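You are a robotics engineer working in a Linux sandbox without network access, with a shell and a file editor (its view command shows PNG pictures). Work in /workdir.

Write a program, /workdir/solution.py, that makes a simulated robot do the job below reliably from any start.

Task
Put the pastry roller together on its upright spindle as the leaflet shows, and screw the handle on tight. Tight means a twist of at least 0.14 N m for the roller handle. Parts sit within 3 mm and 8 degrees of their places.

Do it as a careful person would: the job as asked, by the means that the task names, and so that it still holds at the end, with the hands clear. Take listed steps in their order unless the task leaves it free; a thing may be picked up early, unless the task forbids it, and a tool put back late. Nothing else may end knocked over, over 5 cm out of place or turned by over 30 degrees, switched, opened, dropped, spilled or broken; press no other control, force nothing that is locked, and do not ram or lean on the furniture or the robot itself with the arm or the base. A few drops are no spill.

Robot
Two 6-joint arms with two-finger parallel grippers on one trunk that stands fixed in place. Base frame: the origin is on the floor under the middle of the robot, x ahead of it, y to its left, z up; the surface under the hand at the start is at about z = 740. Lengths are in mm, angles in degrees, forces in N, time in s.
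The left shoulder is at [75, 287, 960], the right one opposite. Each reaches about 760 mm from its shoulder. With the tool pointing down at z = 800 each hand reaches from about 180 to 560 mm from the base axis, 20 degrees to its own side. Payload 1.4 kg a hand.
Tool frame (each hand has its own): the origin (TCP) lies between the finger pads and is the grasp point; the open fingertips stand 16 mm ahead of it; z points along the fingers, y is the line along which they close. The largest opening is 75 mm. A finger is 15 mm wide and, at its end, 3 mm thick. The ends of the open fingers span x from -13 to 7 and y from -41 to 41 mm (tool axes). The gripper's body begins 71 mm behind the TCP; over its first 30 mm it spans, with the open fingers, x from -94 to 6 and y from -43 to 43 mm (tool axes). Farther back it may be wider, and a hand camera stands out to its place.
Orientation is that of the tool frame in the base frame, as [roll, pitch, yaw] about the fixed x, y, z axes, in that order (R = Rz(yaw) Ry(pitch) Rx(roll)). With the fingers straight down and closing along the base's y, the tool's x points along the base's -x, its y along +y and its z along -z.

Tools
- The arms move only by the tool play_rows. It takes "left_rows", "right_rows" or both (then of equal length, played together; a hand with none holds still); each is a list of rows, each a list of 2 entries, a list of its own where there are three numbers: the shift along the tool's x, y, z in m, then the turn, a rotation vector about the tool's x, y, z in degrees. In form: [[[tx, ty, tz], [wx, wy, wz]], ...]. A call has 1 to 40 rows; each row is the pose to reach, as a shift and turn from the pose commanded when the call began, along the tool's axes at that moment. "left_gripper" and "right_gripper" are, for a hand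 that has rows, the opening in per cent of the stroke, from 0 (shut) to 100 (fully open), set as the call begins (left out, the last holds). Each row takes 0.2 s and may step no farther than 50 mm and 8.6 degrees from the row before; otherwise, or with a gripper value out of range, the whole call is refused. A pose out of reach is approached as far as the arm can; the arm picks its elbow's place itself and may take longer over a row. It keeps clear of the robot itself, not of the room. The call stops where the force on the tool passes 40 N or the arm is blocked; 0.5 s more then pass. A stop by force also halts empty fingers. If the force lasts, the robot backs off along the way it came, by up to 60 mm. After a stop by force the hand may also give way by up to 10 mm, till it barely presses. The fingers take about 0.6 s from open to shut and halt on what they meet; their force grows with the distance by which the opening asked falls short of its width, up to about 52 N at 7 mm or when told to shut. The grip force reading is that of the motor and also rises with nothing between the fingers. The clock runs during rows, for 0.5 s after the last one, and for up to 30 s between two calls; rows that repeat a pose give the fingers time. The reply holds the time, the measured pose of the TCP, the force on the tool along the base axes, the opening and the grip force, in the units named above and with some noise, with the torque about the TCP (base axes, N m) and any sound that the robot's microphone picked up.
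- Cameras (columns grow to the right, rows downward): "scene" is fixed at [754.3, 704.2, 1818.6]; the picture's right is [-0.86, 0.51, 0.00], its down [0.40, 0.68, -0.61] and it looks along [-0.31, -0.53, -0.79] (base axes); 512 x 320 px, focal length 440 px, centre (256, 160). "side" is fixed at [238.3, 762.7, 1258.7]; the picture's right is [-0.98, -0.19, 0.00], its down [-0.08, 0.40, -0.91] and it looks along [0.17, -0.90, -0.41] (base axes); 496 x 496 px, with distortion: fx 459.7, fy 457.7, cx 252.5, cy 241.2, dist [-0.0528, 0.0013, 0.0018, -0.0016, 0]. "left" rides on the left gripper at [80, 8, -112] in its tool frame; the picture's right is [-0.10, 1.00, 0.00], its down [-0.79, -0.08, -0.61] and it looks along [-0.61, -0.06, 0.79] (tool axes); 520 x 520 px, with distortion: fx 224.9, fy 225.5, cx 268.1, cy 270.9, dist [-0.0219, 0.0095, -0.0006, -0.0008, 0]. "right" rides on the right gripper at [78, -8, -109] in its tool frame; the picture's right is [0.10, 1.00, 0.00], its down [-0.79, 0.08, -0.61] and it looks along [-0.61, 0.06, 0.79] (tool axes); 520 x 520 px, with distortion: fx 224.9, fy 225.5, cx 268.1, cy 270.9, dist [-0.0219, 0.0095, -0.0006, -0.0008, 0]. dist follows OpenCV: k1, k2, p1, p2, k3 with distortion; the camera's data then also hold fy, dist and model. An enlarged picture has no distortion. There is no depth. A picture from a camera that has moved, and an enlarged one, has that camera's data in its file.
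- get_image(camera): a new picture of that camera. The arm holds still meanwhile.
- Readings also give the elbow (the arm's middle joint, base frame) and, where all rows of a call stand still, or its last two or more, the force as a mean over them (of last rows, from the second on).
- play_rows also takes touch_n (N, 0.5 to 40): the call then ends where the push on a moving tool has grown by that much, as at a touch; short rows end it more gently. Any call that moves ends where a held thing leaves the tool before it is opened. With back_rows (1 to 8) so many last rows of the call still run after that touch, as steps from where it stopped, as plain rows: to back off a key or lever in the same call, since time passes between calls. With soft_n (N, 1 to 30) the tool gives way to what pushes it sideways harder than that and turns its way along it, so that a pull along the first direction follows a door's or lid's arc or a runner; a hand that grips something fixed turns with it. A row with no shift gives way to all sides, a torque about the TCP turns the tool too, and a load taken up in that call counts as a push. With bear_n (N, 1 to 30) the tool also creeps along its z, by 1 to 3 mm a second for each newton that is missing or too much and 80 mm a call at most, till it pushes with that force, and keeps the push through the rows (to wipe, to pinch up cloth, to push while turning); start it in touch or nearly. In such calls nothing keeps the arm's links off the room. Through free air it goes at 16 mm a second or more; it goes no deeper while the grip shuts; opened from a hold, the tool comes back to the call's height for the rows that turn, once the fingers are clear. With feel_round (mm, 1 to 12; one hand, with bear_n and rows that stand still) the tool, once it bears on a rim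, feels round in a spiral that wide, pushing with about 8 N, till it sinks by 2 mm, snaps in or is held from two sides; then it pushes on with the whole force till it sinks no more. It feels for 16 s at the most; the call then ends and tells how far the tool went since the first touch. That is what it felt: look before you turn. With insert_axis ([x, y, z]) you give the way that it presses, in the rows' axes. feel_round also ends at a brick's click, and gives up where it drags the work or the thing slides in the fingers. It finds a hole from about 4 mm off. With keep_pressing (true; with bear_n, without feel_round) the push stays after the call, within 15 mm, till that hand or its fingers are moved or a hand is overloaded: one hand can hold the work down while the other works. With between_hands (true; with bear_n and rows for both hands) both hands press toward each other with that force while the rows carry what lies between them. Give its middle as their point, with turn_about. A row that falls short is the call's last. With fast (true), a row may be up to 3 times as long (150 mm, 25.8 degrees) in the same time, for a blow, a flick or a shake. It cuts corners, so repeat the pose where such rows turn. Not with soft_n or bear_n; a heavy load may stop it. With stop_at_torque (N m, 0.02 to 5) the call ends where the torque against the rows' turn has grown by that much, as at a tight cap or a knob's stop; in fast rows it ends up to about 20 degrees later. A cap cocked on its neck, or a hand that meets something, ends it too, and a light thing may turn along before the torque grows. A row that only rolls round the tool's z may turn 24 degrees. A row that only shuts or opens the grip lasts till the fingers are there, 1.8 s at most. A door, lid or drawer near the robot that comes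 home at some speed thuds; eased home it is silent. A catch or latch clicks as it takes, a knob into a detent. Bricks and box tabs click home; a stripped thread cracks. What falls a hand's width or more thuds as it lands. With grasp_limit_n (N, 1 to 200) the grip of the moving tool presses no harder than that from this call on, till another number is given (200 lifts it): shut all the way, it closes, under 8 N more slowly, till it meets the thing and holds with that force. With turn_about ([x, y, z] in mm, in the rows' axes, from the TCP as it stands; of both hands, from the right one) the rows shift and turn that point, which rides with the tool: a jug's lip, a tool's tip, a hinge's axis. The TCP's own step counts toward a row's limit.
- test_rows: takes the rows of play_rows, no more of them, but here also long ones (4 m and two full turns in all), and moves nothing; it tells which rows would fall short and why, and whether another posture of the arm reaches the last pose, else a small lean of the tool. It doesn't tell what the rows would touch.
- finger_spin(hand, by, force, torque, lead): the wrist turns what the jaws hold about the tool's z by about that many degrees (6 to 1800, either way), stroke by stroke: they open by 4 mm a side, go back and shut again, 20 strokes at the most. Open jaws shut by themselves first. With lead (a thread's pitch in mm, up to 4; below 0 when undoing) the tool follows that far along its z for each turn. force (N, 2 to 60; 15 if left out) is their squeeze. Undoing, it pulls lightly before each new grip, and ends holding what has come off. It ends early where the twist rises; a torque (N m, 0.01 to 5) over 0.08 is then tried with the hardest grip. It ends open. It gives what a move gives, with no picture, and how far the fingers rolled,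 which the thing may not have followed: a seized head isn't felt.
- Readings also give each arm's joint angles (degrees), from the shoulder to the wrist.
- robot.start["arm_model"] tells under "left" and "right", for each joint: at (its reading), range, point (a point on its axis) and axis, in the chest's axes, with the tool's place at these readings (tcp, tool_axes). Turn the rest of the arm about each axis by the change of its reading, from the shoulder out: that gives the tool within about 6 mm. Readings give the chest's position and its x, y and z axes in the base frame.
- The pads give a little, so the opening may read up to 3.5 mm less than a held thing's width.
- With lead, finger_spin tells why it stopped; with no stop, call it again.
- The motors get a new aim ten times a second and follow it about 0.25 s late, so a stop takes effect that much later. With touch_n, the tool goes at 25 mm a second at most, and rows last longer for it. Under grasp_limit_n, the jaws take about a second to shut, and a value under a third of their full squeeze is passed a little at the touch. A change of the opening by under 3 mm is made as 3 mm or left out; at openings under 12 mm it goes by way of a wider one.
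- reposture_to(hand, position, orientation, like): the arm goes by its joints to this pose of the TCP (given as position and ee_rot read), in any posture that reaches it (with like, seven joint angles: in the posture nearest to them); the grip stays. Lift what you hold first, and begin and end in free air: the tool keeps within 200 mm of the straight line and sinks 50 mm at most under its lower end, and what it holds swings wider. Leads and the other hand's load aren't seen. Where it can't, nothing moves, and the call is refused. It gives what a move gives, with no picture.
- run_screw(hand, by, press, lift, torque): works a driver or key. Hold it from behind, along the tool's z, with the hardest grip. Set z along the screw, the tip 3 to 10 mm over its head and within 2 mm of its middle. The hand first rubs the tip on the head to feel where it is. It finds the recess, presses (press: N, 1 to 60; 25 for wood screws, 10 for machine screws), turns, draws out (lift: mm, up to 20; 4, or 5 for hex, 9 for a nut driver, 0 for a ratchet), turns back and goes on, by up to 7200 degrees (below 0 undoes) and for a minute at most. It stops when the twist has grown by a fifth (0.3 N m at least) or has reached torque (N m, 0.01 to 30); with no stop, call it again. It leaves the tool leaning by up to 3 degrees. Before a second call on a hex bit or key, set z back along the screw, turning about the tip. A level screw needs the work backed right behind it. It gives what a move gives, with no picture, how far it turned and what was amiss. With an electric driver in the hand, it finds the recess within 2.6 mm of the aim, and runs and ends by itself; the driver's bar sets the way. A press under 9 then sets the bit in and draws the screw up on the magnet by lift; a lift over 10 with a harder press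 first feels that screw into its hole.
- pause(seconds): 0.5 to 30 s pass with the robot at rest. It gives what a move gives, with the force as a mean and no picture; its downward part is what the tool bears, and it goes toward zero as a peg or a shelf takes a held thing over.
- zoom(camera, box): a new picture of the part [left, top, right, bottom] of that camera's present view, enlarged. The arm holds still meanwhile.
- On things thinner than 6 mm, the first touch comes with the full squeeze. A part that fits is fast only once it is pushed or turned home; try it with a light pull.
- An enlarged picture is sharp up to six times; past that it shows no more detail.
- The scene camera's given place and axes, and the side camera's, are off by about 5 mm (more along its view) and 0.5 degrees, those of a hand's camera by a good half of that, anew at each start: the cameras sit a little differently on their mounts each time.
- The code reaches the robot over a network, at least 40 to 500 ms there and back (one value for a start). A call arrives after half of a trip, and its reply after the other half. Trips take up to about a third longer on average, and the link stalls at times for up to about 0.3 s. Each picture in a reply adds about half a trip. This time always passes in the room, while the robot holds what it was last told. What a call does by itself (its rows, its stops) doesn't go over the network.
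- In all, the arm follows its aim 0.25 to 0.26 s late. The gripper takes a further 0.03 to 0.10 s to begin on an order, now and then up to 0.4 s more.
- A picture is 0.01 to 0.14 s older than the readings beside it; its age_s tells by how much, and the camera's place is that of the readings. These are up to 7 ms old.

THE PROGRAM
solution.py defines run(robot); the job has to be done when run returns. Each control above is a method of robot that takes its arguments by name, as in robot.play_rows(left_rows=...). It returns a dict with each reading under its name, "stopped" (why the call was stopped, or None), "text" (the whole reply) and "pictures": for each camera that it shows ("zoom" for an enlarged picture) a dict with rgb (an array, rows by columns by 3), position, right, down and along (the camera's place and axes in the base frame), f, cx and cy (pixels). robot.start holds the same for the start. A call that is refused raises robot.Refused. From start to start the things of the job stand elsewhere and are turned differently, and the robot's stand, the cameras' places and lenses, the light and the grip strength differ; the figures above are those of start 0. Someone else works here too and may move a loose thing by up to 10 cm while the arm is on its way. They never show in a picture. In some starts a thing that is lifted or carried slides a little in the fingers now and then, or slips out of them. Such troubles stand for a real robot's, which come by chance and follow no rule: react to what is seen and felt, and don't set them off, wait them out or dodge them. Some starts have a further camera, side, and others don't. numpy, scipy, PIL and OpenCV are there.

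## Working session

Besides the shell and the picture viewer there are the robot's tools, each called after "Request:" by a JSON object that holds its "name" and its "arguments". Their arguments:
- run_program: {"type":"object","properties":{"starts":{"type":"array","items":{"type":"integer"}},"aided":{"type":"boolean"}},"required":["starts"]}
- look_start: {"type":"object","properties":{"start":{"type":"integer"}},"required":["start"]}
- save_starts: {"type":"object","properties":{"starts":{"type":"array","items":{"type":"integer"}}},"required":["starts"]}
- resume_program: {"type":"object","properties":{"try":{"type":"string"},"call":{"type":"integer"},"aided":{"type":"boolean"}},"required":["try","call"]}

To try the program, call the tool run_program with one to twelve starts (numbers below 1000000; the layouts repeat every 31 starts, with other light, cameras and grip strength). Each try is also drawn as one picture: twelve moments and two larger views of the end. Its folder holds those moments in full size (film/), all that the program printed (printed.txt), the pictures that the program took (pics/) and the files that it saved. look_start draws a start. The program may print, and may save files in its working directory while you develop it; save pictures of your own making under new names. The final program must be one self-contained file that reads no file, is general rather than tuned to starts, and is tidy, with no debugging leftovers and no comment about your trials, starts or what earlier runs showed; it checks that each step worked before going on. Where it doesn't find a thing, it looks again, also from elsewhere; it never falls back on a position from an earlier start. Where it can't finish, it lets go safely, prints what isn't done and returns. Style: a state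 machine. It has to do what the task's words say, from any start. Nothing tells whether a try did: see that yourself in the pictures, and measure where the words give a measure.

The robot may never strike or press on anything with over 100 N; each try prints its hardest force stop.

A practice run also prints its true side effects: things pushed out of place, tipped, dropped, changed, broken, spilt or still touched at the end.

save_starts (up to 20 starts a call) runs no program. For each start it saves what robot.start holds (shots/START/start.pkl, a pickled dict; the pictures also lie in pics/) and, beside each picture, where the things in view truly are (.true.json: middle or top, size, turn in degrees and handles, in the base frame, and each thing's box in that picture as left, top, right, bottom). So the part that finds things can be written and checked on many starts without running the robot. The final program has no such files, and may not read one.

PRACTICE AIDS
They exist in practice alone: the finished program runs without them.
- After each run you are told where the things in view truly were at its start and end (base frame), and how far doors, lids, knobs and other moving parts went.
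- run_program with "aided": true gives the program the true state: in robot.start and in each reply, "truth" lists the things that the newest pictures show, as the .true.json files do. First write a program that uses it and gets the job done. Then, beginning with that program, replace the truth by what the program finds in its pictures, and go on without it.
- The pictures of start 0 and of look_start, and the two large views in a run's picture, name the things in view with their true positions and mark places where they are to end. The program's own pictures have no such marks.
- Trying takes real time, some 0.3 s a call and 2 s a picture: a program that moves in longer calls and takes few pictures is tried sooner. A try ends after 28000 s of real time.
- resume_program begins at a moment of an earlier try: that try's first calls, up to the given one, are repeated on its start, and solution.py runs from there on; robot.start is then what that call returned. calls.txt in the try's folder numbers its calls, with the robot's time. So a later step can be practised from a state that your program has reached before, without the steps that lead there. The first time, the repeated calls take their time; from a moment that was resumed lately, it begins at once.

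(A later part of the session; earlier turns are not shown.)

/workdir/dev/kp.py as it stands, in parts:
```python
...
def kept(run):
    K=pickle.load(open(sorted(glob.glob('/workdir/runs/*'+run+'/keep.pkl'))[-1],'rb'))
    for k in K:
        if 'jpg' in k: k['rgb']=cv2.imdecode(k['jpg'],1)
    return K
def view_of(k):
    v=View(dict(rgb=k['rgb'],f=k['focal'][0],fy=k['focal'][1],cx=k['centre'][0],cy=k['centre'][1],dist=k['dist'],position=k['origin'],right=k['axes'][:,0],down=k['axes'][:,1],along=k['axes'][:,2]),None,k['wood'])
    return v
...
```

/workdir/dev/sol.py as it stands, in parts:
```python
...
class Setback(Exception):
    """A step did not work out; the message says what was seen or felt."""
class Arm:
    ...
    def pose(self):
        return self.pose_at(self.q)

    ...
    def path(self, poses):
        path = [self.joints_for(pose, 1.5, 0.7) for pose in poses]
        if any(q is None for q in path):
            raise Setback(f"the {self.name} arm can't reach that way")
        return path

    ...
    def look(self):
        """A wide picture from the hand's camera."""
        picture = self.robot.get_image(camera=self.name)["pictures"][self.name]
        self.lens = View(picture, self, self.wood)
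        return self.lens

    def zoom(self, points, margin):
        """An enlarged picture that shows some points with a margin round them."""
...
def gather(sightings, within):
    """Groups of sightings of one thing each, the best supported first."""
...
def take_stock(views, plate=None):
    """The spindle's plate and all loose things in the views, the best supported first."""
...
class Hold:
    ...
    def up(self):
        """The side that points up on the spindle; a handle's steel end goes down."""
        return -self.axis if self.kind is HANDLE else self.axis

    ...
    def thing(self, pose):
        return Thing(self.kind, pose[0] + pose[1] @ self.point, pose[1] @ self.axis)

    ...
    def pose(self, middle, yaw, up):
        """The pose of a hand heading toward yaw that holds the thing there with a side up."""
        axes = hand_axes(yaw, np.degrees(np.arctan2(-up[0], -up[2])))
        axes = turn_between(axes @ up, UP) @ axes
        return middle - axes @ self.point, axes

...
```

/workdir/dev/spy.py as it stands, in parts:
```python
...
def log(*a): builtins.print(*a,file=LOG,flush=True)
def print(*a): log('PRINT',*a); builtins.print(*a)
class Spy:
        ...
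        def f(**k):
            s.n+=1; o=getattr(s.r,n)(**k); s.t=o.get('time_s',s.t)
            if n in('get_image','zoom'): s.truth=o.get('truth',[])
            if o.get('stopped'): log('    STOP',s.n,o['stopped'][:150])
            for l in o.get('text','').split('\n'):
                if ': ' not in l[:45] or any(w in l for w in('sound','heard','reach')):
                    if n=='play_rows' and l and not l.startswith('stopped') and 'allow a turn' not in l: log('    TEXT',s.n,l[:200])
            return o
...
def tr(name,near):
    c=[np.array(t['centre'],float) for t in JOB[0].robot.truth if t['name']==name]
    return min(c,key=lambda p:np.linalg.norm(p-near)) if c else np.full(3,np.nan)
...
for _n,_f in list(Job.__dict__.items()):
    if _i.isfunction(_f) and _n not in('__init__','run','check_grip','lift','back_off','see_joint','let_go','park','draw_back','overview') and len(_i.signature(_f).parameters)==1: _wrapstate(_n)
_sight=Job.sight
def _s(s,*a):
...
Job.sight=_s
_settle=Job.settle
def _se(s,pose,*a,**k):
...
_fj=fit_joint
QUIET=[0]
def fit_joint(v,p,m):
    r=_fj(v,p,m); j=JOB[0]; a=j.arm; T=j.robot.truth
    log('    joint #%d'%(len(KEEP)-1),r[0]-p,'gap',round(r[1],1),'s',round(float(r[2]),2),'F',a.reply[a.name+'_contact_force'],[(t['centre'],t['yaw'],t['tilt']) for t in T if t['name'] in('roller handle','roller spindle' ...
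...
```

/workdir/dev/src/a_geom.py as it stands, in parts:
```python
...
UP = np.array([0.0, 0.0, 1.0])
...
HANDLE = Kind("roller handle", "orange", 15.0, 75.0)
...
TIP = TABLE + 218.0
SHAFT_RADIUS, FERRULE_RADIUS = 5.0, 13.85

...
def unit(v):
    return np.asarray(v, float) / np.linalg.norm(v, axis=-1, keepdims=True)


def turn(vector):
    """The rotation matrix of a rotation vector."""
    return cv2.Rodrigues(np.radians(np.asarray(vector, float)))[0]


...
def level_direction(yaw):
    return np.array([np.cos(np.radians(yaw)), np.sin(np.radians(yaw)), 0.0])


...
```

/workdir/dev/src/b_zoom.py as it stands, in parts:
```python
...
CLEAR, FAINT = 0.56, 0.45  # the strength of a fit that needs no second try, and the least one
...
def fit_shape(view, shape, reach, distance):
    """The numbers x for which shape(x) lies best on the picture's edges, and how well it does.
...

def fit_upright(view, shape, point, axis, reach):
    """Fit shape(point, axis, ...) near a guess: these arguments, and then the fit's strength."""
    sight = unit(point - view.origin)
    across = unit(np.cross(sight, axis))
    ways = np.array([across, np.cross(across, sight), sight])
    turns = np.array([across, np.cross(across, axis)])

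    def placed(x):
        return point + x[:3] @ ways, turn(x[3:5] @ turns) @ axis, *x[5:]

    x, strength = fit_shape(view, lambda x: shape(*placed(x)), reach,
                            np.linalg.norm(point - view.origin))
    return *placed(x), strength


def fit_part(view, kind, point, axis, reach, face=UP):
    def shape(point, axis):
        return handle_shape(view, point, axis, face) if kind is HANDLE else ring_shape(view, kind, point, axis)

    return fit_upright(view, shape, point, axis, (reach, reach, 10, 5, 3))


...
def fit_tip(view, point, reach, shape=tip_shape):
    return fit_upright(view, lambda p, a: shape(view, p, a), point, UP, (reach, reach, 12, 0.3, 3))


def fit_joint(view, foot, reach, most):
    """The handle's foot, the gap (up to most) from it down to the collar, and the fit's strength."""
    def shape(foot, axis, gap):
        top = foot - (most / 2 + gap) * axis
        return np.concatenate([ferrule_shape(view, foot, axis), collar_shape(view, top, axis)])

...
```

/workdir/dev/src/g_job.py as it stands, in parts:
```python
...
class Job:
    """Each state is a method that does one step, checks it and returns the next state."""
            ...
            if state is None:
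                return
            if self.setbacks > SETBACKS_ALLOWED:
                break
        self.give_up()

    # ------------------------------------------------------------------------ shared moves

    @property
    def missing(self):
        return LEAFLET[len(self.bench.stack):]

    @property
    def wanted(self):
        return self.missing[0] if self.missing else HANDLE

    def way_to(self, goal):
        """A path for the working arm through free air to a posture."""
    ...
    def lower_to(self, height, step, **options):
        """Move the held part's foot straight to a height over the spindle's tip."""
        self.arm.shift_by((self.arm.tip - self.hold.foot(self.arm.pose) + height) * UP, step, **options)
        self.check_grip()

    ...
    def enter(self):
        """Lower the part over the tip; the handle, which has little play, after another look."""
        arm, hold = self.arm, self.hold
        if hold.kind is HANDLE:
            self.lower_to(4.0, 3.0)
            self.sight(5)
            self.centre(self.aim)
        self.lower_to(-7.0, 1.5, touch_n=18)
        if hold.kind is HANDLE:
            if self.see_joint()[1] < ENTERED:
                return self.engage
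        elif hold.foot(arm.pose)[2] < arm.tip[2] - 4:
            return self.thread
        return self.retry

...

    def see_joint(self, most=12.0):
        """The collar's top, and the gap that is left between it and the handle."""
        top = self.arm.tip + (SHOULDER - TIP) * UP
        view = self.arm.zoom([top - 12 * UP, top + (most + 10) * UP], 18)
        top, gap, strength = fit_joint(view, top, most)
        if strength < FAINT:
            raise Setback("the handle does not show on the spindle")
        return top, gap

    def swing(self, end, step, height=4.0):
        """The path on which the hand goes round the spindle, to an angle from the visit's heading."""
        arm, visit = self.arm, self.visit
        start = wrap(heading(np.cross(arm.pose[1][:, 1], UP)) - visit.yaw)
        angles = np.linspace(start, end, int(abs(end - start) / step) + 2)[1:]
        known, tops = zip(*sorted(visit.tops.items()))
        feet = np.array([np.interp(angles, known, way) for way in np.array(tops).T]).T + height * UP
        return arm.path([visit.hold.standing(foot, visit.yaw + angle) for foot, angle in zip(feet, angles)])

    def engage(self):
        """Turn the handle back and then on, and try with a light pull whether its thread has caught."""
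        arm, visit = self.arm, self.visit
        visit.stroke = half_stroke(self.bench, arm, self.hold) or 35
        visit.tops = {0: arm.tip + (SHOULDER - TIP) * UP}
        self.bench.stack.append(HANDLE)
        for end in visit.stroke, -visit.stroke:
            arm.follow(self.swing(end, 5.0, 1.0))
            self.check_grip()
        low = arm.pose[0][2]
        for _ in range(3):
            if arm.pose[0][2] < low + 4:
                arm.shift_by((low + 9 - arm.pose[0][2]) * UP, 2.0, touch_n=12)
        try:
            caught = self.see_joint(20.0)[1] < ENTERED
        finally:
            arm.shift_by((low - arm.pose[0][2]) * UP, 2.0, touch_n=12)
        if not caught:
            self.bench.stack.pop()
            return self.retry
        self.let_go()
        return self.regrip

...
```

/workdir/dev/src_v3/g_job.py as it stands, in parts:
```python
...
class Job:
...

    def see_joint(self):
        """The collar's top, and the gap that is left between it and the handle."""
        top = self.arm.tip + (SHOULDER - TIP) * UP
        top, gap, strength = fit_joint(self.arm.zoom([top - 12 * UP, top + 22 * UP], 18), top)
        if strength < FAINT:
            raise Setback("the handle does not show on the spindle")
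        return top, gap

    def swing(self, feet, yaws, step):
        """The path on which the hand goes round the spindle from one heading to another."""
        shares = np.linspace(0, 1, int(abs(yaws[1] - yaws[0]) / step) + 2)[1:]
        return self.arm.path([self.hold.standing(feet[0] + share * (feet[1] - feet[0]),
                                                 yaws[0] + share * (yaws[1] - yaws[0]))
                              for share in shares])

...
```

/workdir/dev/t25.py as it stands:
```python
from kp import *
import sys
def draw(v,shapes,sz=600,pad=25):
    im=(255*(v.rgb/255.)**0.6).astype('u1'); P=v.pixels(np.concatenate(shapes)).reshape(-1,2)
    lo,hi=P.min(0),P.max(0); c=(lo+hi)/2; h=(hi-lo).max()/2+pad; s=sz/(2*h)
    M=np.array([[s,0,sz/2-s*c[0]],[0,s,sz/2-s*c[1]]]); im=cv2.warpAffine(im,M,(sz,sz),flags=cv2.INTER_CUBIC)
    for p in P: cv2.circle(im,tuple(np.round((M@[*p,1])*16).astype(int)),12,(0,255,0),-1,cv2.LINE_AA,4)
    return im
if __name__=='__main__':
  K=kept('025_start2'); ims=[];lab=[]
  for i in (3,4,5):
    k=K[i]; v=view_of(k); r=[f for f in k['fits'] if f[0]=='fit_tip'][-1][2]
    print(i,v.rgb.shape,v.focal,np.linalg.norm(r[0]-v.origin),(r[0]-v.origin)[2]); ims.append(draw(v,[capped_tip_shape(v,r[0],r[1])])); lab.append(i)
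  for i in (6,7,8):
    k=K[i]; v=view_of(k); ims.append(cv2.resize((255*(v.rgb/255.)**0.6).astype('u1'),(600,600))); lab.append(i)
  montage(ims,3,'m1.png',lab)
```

```bash
cd /workdir/dev && python - <<'E'
def sub(f,a,b,n=1):
    s=open(f).read(); assert s.count(a)>=1,(f,a); open(f,'w').write(s.replace(a,b,n))
def cut(f,a,b,new):
    s=open(f).read(); i=s.index(a); j=s.index(b,i); open(f,'w').write(s[:i]+new+s[j:])
sub('src/a_geom.py',"5.0, 13.85","5.0, 13.94")
Z='src/b_zoom.py'; G='src/g_job.py'
cut(Z,"def fit_upright","def fit_part",'''def fit_upright(view, shape, point, axis, reach):
    """Fit shape(view, point, axis, ...) near a guess: the point, axis, ... and the fit's strength."""
    sight = unit(point - view.origin)
    across = unit(np.cross(sight, axis))
    ways = np.array([across, np.cross(across, sight), sight])
    turns = np.array([across, np.cross(across, axis)])

    def placed(x):
        return point + x[:3] @ ways, turn(x[3:5] @ turns) @ axis, *x[5:]

    x, strength = fit_shape(view, lambda x: shape(view, *placed(x)), reach,
                            np.linalg.norm(point - view.origin))
    return *placed(x), strength


''')
sub(Z,"    def shape(point, axis):\n        return handle","    def shape(view, point, axis):\n        return handle")
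sub(Z,"def shape(foot, axis, gap):","def shape(view, foot, axis, gap):")
sub(Z,"lambda p, a: shape(view, p, a), point, UP","shape, point, UP")
cut(G,"    def see_joint","    def swing",'''    def see_joint(self):
        """The collar's top, and the gap that is left between it and the handle."""
        arm = self.arm
        if self.hold:
            foot, reach, most = self.hold.foot(arm.pose), 4.0, 20.0
        else:
            foot, reach, most = arm.tip - 5 * UP, 10.0, 12.0
        view = arm.zoom([foot - (most + 5) * UP, foot + 8 * UP], 15 + reach)
        foot, gap, strength = fit_joint(view, foot, reach, most)
        if strength < FAINT:
            raise Setback("the handle does not show on the spindle")
        return foot - gap * UP, gap

''')
sub(G,"self.see_joint(20.0)","self.see_joint()")
sub(G,'''            self.lower_to(4.0, 3.0)
            self.sight(5)
''','''            if (hold.foot(arm.pose) - arm.tip)[2] > 6:
                self.lower_to(4.0, 3.0)
            self.sight_closely()
''')
sub(G,'''    @property
    def aim(self):''','''    def sight_closely(self):
        """Fit the handle's steel end and the tip right under it, in a still closer look."""
        arm, hold, reach = self.arm, self.hold, (3, 3, 6, 1, 2)
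        foot, axes = hold.foot(arm.pose), arm.pose[1]
        view = arm.zoom([foot + 10 * UP, arm.tip - 19 * UP], 8)
        seen, _, strength = fit_upright(view, ferrule_shape, foot, axes @ hold.up, reach)
        tip, _, tip_strength = fit_upright(view, capped_tip_shape, arm.tip, UP, reach)
        if min(strength, tip_strength) > FAINT:
            hold.point, arm.tip = hold.point + (seen - foot) @ axes, tip

    @property
    def aim(self):''')
S='spy.py'
sub(S,"def fit_joint(v,p,m):\n    r=_fj(v,p,m);","def fit_joint(v,p,*m):\n    r=_fj(v,p,*m);")
sub(S,"'draw_back','overview')","'draw_back','overview','sight_closely')")
cut(S,"_sight=Job.sight","_settle=Job.settle",'''def _wrapsight(name):
    _sight=getattr(Job,name)
    def _s(s,*a):
        t0=s.arm.tip; h0=s.hold.point; r=_sight(s,*a); seen,tip=s.hold,s.arm.tip; c=seen.thing(s.arm.pose).point; F=np.array([level_direction(s.visit.yaw),level_direction(s.visit.yaw+90),UP]).T
        e=((c-tip)-(tr(seen.kind.name,c)-tr('roller spindle',tip)-105*UP))@F
        log('    ERR',seen.kind.name[:6],s.arm.name,e,'miss',(seen.foot(s.arm.pose)-tip)@F,'tilt',(s.arm.pose[1]@seen.up@F)[:2]*57.3,*(('close',(tip-t0)@F,s.arm.pose[1]@(seen.point-h0)@F) if not a else ()))
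        return r
    setattr(Job,name,_s)
_wrapsight('sight'); _wrapsight('sight_closely')
''')
E
./build.sh spy.py; python - <<'E'
import sys; sys.path.insert(0,'/workdir/dev')
from t25 import *
K=kept('025_start2'); k=K[5]; v=view_of(k); t=[f for f in k['fits'] if f[0]=='fit_tip'][-1][2][0]; h=k['fits'][0][2]
print(fit_upright(v,capped_tip_shape,t,UP,(3,3,6,1,2)),t); print(fit_upright(v,ferrule_shape,h[0]+37.5*h[1],-h[1],(3,3,6,1,2)), fit_part(v,HANDLE,h[0],h[1],5,np.array([0.8,0.5,0]))[2],fit_tip(v,t,7,capped_tip_shape))
print(take_stock([]), gather([],3))
E
```

```text
(array([412.3, -73.1, 956.7]), array([-0., -0.,  1.]), np.float64(0.7621452634120336)) [413.4 -71.9 957. ]
(array([409.6, -73. , 960.7]), array([0., 0., 1.]), np.float64(0.7508823146795343)) 0.7231139584717483 (array([412.3, -73.1, 956.7]), array([ 0., -0.,  1.]), np.float64(0.76063476999372))
(None, []) []
```

Request:
{"name": "run_program", "arguments": {"starts": [0,5,11,17,19,29], "aided": true}}

```text
start 0: the program crashed; ended at 57 s after 31 calls; force stops 0; side effects: none; picture: runs/026_start0/film.png
truly, at the start (base frame, mm): crimping wheel middle [302.0, -81.0, 746.0], turned -143.0 degrees; long spacer middle [345.0, 32.0, 749.0], turned 100.0 degrees; spiked wheel middle [570.0, -32.0, 746.0], turned -45.0 degrees; short spacer middle [312.0, -226.0, 745.0], turned -35.0 degrees; spiked wheel middle [523.0, 67.0, 746.0], turned -76.0 degrees; short spacer middle [478.0, -103.0, 745.0], turned -49.0 degrees; spiked wheel middle [303.0, 110.0, 746.0], turned -160.0 degrees; long spacer middle [565.0, -103.0, 749.0], turned 113.0 degrees; crimping wheel middle [441.0, 155.0, 746.0], turned -119.0 degrees; end collar middle [327.0, -286.0, 744.0], turned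 49.0 degrees; roller handle middle [395.0, -223.0, 754.0], turned -113.0 degrees; roller spindle middle [434.0, -31.0, 853.0], turned -94.0 degrees; long card divider middle [417.0, 302.0, 766.0], turned -4.0 degrees; short card divider middle [420.0, 338.0, 766.0], turned -4.0 degrees; divider stand middle [421.0, 356.0, 750.0], turned -94.0 degrees; short card divider middle [422.0, 374.0, 766.0], turned -4.0 degrees
truly, at the end (base frame, mm): crimping wheel middle [302.0, -81.0, 746.0], turned -143.0 degrees; long spacer middle [345.0, 32.0, 749.0], turned 100.0 degrees; spiked wheel middle [570.0, -32.0, 746.0], turned -45.0 degrees; short spacer middle [312.0, -226.0, 745.0], turned -35.0 degrees; spiked wheel middle [523.0, 67.0, 746.0], turned -76.0 degrees; short spacer middle [478.0, -103.0, 745.0], turned -49.0 degrees; spiked wheel middle [303.0, 110.0, 746.0], turned -160.0 degrees; long spacer middle [565.0, -103.0, 749.0], turned 113.0 degrees; crimping wheel middle [441.0, 155.0, 746.0], turned -119.0 degrees; end collar middle [327.0, -286.0, 744.0], turned 49.0 degrees; roller handle middle [395.0, -223.0, 754.0], turned -113.0 degrees; long card divider middle [417.0, 302.0, 766.0], turned -4.0 degrees; short card divider middle [420.0, 338.0, 766.0], turned -4.0 degrees; short card divider middle [422.0, 374.0, 766.0], turned -4.0 degrees; short card divider middle [425.0, 410.0, 766.0], turned -4.0 degrees; divider stand middle [421.0, 356.0, 750.0], turned -94.0 degrees
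Traceback (most recent call last):
  File "solution.py", line 1928, in run
    j.run()
    ~~~~~^^
  File "solution.py", line 1312, in run
    state = state()
  File "solution.py", line 1843, in g
    r=f(s,*a,**k); a_=s.arm
  File "solution.py", line 1416, in calibrate
    calibrate(self.arms, views)
    ~~~~~~~~~^^^^^^^^^^^^^^^^^^
  File "solution.py", line 846, in calibrate
    adjust(arms, views, gather(sightings_in(views), within))
    ~~~~~~^^^^^^^^^^^^^^^^^^^^^^^^^^^^^^^^^^^^^^^^^^^^^^^^^^
  File "solution.py", line 815, in adjust
    owners = arms + [view for view in views if not view.arm]
             ~~~~~^~~~~~~~~~~~~~~~~~~~~~~~~~~~~~~~~~~~~~~~~~
TypeError: can only concatenate tuple (not "list") to tuple

start 5: the program crashed; ended at 57 s after 31 calls; force stops 0; side effects: none; picture: runs/026_start5/film.png
truly, at the start (base frame, mm): crimping wheel middle [492.0, 142.0, 746.0], turned -177.0 degrees; long spacer middle [296.0, -103.0, 749.0], turned 42.0 degrees; spiked wheel middle [451.0, 245.0, 746.0], turned 22.0 degrees; short spacer middle [573.0, -219.0, 745.0], turned -175.0 degrees; spiked wheel middle [606.0, 170.0, 746.0], turned 79.0 degrees; short spacer middle [659.0, -84.0, 745.0], turned 130.0 degrees; spiked wheel middle [377.0, 95.0, 746.0], turned 1.0 degrees; long spacer middle [689.0, -28.0, 749.0], turned -37.0 degrees; crimping wheel middle [377.0, -70.0, 746.0], turned -102.0 degrees; end collar middle [583.0, 39.0, 744.0], turned -83.0 degrees; roller handle middle [484.0, -179.0, 754.0], turned 9.0 degrees; roller spindle middle [501.0, 4.0, 853.0], turned -89.0 degrees; long card divider middle [456.0, 334.0, 766.0], turned 1.0 degrees; short card divider middle [455.0, 370.0, 766.0], turned 1.0 degrees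; divider stand middle [455.0, 388.0, 750.0], turned -89.0 degrees; short card divider middle [454.0, 406.0, 766.0], turned 1.0 degrees
truly, at the end (base frame, mm): crimping wheel middle [492.0, 142.0, 746.0], turned -177.0 degrees; long spacer middle [296.0, -103.0, 749.0], turned 42.0 degrees; spiked wheel middle [451.0, 245.0, 746.0], turned 22.0 degrees; short spacer middle [573.0, -219.0, 745.0], turned -175.0 degrees; spiked wheel middle [606.0, 170.0, 746.0], turned 79.0 degrees; short spacer middle [659.0, -84.0, 745.0], turned 130.0 degrees; spiked wheel middle [377.0, 95.0, 746.0], turned 1.0 degrees; long spacer middle [689.0, -28.0, 749.0], turned -37.0 degrees; crimping wheel middle [377.0, -70.0, 746.0], turned -102.0 degrees; end collar middle [583.0, 39.0, 744.0], turned -83.0 degrees; roller handle middle [484.0, -179.0, 754.0], turned 9.0 degrees; long card divider middle [456.0, 334.0, 766.0], turned 1.0 degrees; short card divider middle [455.0, 370.0, 766.0], turned 1.0 degrees; short card divider middle [454.0, 406.0, 766.0], turned 1.0 degrees; divider stand middle [455.0, 388.0, 750.0], turned -89.0 degrees; short card divider middle [454.0, 442.0, 766.0], turned 1.0 degrees
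Traceback (most recent call last):
  File "solution.py", line 1928, in run
    j.run()
    ~~~~~^^
  File "solution.py", line 1312, in run
    state = state()
  File "solution.py", line 1843, in g
    r=f(s,*a,**k); a_=s.arm
  File "solution.py", line 1416, in calibrate
    calibrate(self.arms, views)
    ~~~~~~~~~^^^^^^^^^^^^^^^^^^
  File "solution.py", line 846, in calibrate
    adjust(arms, views, gather(sightings_in(views), within))
    ~~~~~~^^^^^^^^^^^^^^^^^^^^^^^^^^^^^^^^^^^^^^^^^^^^^^^^^^
  File "solution.py", line 815, in adjust
    owners = arms + [view for view in views if not view.arm]
             ~~~~~^~~~~~~~~~~~~~~~~~~~~~~~~~~~~~~~~~~~~~~~~~
TypeError: can only concatenate tuple (not "list") to tuple

start 11: the program crashed; ended at 57 s after 31 calls; force stops 0; side effects: none; picture: runs/026_start11/film.png
truly, at the start (base frame, mm): crimping wheel middle [357.0, -156.0, 746.0], turned 74.0 degrees; long spacer middle [578.0, 103.0, 749.0], turned -37.0 degrees; spiked wheel middle [489.0, 111.0, 746.0], turned 152.0 degrees; short spacer middle [331.0, -11.0, 745.0], turned -21.0 degrees; spiked wheel middle [549.0, 222.0, 746.0], turned 126.0 degrees; short spacer middle [384.0, 71.0, 745.0], turned -147.0 degrees; spiked wheel middle [285.0, 181.0, 746.0], turned -50.0 degrees; long spacer middle [596.0, -86.0, 749.0], turned -10.0 degrees; crimping wheel middle [267.0, 71.0, 746.0], turned -151.0 degrees; end collar middle [304.0, -85.0, 744.0], turned -157.0 degrees; roller handle middle [535.0, -177.0, 754.0], turned 158.0 degrees; roller spindle middle [452.0, -20.0, 853.0], turned -87.0 degrees; long card divider middle [395.0, 308.0, 766.0], turned 3.0 degrees; short card divider middle [393.0, 344.0, 766.0], turned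 3.0 degrees; divider stand middle [392.0, 362.0, 750.0], turned -87.0 degrees; short card divider middle [392.0, 380.0, 766.0], turned 3.0 degrees
truly, at the end (base frame, mm): crimping wheel middle [357.0, -156.0, 746.0], turned 74.0 degrees; long spacer middle [578.0, 103.0, 749.0], turned -37.0 degrees; spiked wheel middle [489.0, 111.0, 746.0], turned 152.0 degrees; short spacer middle [331.0, -11.0, 745.0], turned -21.0 degrees; spiked wheel middle [549.0, 222.0, 746.0], turned 126.0 degrees; short spacer middle [384.0, 71.0, 745.0], turned -147.0 degrees; spiked wheel middle [285.0, 181.0, 746.0], turned -50.0 degrees; long spacer middle [596.0, -86.0, 749.0], turned -10.0 degrees; crimping wheel middle [267.0, 71.0, 746.0], turned -151.0 degrees; end collar middle [304.0, -85.0, 744.0], turned -157.0 degrees; roller handle middle [535.0, -177.0, 754.0], turned 158.0 degrees; long card divider middle [395.0, 308.0, 766.0], turned 3.0 degrees; short card divider middle [393.0, 344.0, 766.0], turned 3.0 degrees; short card divider middle [392.0, 380.0, 766.0], turned 3.0 degrees; short card divider middle [390.0, 416.0, 766.0], turned 3.0 degrees; divider stand middle [392.0, 362.0, 750.0], turned -87.0 degrees
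Traceback (most recent call last):
  File "solution.py", line 1928, in run
    j.run()
    ~~~~~^^
  File "solution.py", line 1312, in run
    state = state()
  File "solution.py", line 1843, in g
    r=f(s,*a,**k); a_=s.arm
  File "solution.py", line 1416, in calibrate
    calibrate(self.arms, views)
    ~~~~~~~~~^^^^^^^^^^^^^^^^^^
  File "solution.py", line 846, in calibrate
    adjust(arms, views, gather(sightings_in(views), within))
    ~~~~~~^^^^^^^^^^^^^^^^^^^^^^^^^^^^^^^^^^^^^^^^^^^^^^^^^^
  File "solution.py", line 815, in adjust
    owners = arms + [view for view in views if not view.arm]
             ~~~~~^~~~~~~~~~~~~~~~~~~~~~~~~~~~~~~~~~~~~~~~~~
TypeError: can only concatenate tuple (not "list") to tuple

start 17: the program crashed; ended at 54 s after 31 calls; force stops 0; side effects: none; picture: runs/026_start17/film.png
truly, at the start (base frame, mm): crimping wheel middle [250.0, 94.0, 746.0], turned 27.0 degrees; long spacer middle [206.0, -119.0, 749.0], turned 24.0 degrees; spiked wheel middle [249.0, -26.0, 746.0], turned -179.0 degrees; short spacer middle [511.0, -132.0, 745.0], turned 21.0 degrees; spiked wheel middle [254.0, 195.0, 746.0], turned 167.0 degrees; short spacer middle [309.0, -18.0, 745.0], turned 17.0 degrees; spiked wheel middle [404.0, 223.0, 746.0], turned 121.0 degrees; long spacer middle [460.0, -28.0, 749.0], turned -177.0 degrees; crimping wheel middle [428.0, 121.0, 746.0], turned 13.0 degrees; end collar middle [312.0, -134.0, 744.0], turned -92.0 degrees; roller handle middle [285.0, -214.0, 754.0], turned 113.0 degrees; roller spindle middle [384.0, -42.0, 853.0], turned -88.0 degrees; long card divider middle [333.0, 287.0, 766.0], turned 2.0 degrees; short card divider middle [332.0, 323.0, 766.0], turned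 2.0 degrees; short card divider middle [331.0, 359.0, 766.0], turned 2.0 degrees; divider stand middle [332.0, 341.0, 750.0], turned -88.0 degrees
truly, at the end (base frame, mm): crimping wheel middle [250.0, 94.0, 746.0], turned 27.0 degrees; long spacer middle [206.0, -119.0, 749.0], turned 24.0 degrees; spiked wheel middle [249.0, -26.0, 746.0], turned -179.0 degrees; short spacer middle [511.0, -132.0, 745.0], turned 21.0 degrees; spiked wheel middle [254.0, 195.0, 746.0], turned 167.0 degrees; short spacer middle [309.0, -18.0, 745.0], turned 17.0 degrees; spiked wheel middle [404.0, 223.0, 746.0], turned 121.0 degrees; long spacer middle [460.0, -28.0, 749.0], turned -177.0 degrees; crimping wheel middle [428.0, 121.0, 746.0], turned 13.0 degrees; end collar middle [312.0, -134.0, 744.0], turned -92.0 degrees; roller handle middle [285.0, -214.0, 754.0], turned 113.0 degrees; short card divider middle [332.0, 323.0, 766.0], turned 2.0 degrees; long card divider middle [333.0, 287.0, 766.0], turned 2.0 degrees; short card divider middle [331.0, 359.0, 766.0], turned 2.0 degrees; short card divider middle [330.0, 395.0, 766.0], turned 2.0 degrees; divider stand middle [332.0, 341.0, 750.0], turned -88.0 degrees
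Traceback (most recent call last):
  File "solution.py", line 1928, in run
    j.run()
    ~~~~~^^
  File "solution.py", line 1312, in run
    state = state()
  File "solution.py", line 1843, in g
    r=f(s,*a,**k); a_=s.arm
  File "solution.py", line 1416, in calibrate
    calibrate(self.arms, views)
    ~~~~~~~~~^^^^^^^^^^^^^^^^^^
  File "solution.py", line 846, in calibrate
    adjust(arms, views, gather(sightings_in(views), within))
    ~~~~~~^^^^^^^^^^^^^^^^^^^^^^^^^^^^^^^^^^^^^^^^^^^^^^^^^^
  File "solution.py", line 815, in adjust
    owners = arms + [view for view in views if not view.arm]
             ~~~~~^~~~~~~~~~~~~~~~~~~~~~~~~~~~~~~~~~~~~~~~~~
TypeError: can only concatenate tuple (not "list") to tuple

start 19: the program crashed; ended at 56 s after 31 calls; force stops 0; side effects: none; picture: runs/026_start19/film.png
truly, at the start (base frame, mm): crimping wheel middle [300.0, -97.0, 746.0], turned -7.0 degrees; long spacer middle [414.0, -336.0, 749.0], turned -120.0 degrees; spiked wheel middle [256.0, 121.0, 746.0], turned -140.0 degrees; short spacer middle [478.0, -322.0, 745.0], turned -20.0 degrees; spiked wheel middle [225.0, -221.0, 746.0], turned -133.0 degrees; short spacer middle [470.0, -419.0, 745.0], turned 158.0 degrees; spiked wheel middle [520.0, -50.0, 746.0], turned -92.0 degrees; long spacer middle [313.0, -221.0, 749.0], turned -79.0 degrees; crimping wheel middle [479.0, -208.0, 746.0], turned 45.0 degrees; end collar middle [400.0, 11.0, 744.0], turned -96.0 degrees; roller handle middle [282.0, 23.0, 754.0], turned -143.0 degrees; roller spindle middle [381.0, -129.0, 853.0], turned -93.0 degrees; short card divider middle [361.0, 311.0, 766.0], turned -3.0 degrees; short card divider middle [359.0, 275.0, 766.0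], turned -3.0 degrees; short card divider middle [358.0, 239.0, 766.0], turned -3.0 degrees; long card divider middle [356.0, 203.0, 766.0], turned -3.0 degrees
truly, at the end (base frame, mm): crimping wheel middle [300.0, -97.0, 746.0], turned -7.0 degrees; long spacer middle [414.0, -336.0, 749.0], turned -120.0 degrees; spiked wheel middle [256.0, 121.0, 746.0], turned -140.0 degrees; short spacer middle [478.0, -322.0, 745.0], turned -20.0 degrees; spiked wheel middle [225.0, -221.0, 746.0], turned -133.0 degrees; short spacer middle [470.0, -419.0, 745.0], turned 158.0 degrees; spiked wheel middle [520.0, -50.0, 746.0], turned -92.0 degrees; long spacer middle [313.0, -221.0, 749.0], turned -79.0 degrees; crimping wheel middle [479.0, -208.0, 746.0], turned 45.0 degrees; end collar middle [400.0, 11.0, 744.0], turned -96.0 degrees; roller handle middle [282.0, 23.0, 754.0], turned -143.0 degrees; short card divider middle [361.0, 311.0, 766.0], turned -3.0 degrees; short card divider middle [359.0, 275.0, 766.0], turned -3.0 degrees; short card divider middle [358.0, 239.0, 766.0], turned -3.0 degrees; roller spindle middle [381.0, -129.0, 853.0], turned -93.0 degrees; long card divider middle [356.0, 203.0, 766.0], turned -3.0 degrees
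Traceback (most recent call last):
  File "solution.py", line 1928, in run
    j.run()
    ~~~~~^^
  File "solution.py", line 1312, in run
    state = state()
  File "solution.py", line 1843, in g
    r=f(s,*a,**k); a_=s.arm
  File "solution.py", line 1416, in calibrate
    calibrate(self.arms, views)
    ~~~~~~~~~^^^^^^^^^^^^^^^^^^
  File "solution.py", line 846, in calibrate
    adjust(arms, views, gather(sightings_in(views), within))
    ~~~~~~^^^^^^^^^^^^^^^^^^^^^^^^^^^^^^^^^^^^^^^^^^^^^^^^^^
  File "solution.py", line 815, in adjust
    owners = arms + [view for view in views if not view.arm]
             ~~~~~^~~~~~~~~~~~~~~~~~~~~~~~~~~~~~~~~~~~~~~~~~
TypeError: can only concatenate tuple (not "list") to tuple

start 29: the program crashed; ended at 53 s after 31 calls; force stops 0; side effects: none; picture: runs/026_start29/film.png
truly, at the start (base frame, mm): crimping wheel middle [224.0, 65.0, 746.0], turned -57.0 degrees; long spacer middle [371.0, -205.0, 749.0], turned 168.0 degrees; spiked wheel middle [301.0, 148.0, 746.0], turned 167.0 degrees; short spacer middle [530.0, -212.0, 745.0], turned -12.0 degrees; spiked wheel middle [458.0, 238.0, 746.0], turned -24.0 degrees; short spacer middle [505.0, 89.0, 745.0], turned 171.0 degrees; spiked wheel middle [274.0, -38.0, 746.0], turned 129.0 degrees; long spacer middle [354.0, -109.0, 749.0], turned -151.0 degrees; crimping wheel middle [196.0, 203.0, 746.0], turned 69.0 degrees; end collar middle [177.0, -168.0, 744.0], turned 162.0 degrees; roller handle middle [295.0, -207.0, 754.0], turned 118.0 degrees; roller spindle middle [375.0, -2.0, 853.0], turned -90.0 degrees; long card divider middle [335.0, 329.0, 766.0], turned 0.0 degrees; short card divider middle [335.0, 365.0, 766.0], turned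 0.0 degrees; short card divider middle [335.0, 401.0, 766.0], turned 0.0 degrees; divider stand middle [335.0, 383.0, 750.0], turned -90.0 degrees
truly, at the end (base frame, mm): crimping wheel middle [224.0, 65.0, 746.0], turned -57.0 degrees; long spacer middle [371.0, -205.0, 749.0], turned 168.0 degrees; spiked wheel middle [301.0, 148.0, 746.0], turned 167.0 degrees; short spacer middle [530.0, -212.0, 745.0], turned -12.0 degrees; spiked wheel middle [458.0, 238.0, 746.0], turned -24.0 degrees; short spacer middle [505.0, 89.0, 745.0], turned 171.0 degrees; spiked wheel middle [274.0, -38.0, 746.0], turned 129.0 degrees; long spacer middle [354.0, -109.0, 749.0], turned -151.0 degrees; crimping wheel middle [196.0, 203.0, 746.0], turned 69.0 degrees; end collar middle [177.0, -168.0, 744.0], turned 162.0 degrees; roller handle middle [295.0, -207.0, 754.0], turned 118.0 degrees; long card divider middle [335.0, 329.0, 766.0], turned 0.0 degrees; short card divider middle [335.0, 365.0, 766.0], turned 0.0 degrees; short card divider middle [335.0, 401.0, 766.0], turned 0.0 degrees; short card divider middle [335.0, 437.0, 766.0], turned 0.0 degrees; divider stand middle [335.0, 383.0, 750.0], turned -90.0 degrees
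Traceback (most recent call last):
  File "solution.py", line 1928, in run
    j.run()
    ~~~~~^^
  File "solution.py", line 1312, in run
    state = state()
  File "solution.py", line 1843, in g
    r=f(s,*a,**k); a_=s.arm
  File "solution.py", line 1416, in calibrate
    calibrate(self.arms, views)
    ~~~~~~~~~^^^^^^^^^^^^^^^^^^
  File "solution.py", line 846, in calibrate
    adjust(arms, views, gather(sightings_in(views), within))
    ~~~~~~^^^^^^^^^^^^^^^^^^^^^^^^^^^^^^^^^^^^^^^^^^^^^^^^^^
  File "solution.py", line 815, in adjust
    owners = arms + [view for view in views if not view.arm]
             ~~~~~^~~~~~~~~~~~~~~~~~~~~~~~~~~~~~~~~~~~~~~~~~
TypeError: can only concatenate tuple (not "list") to tuple
```

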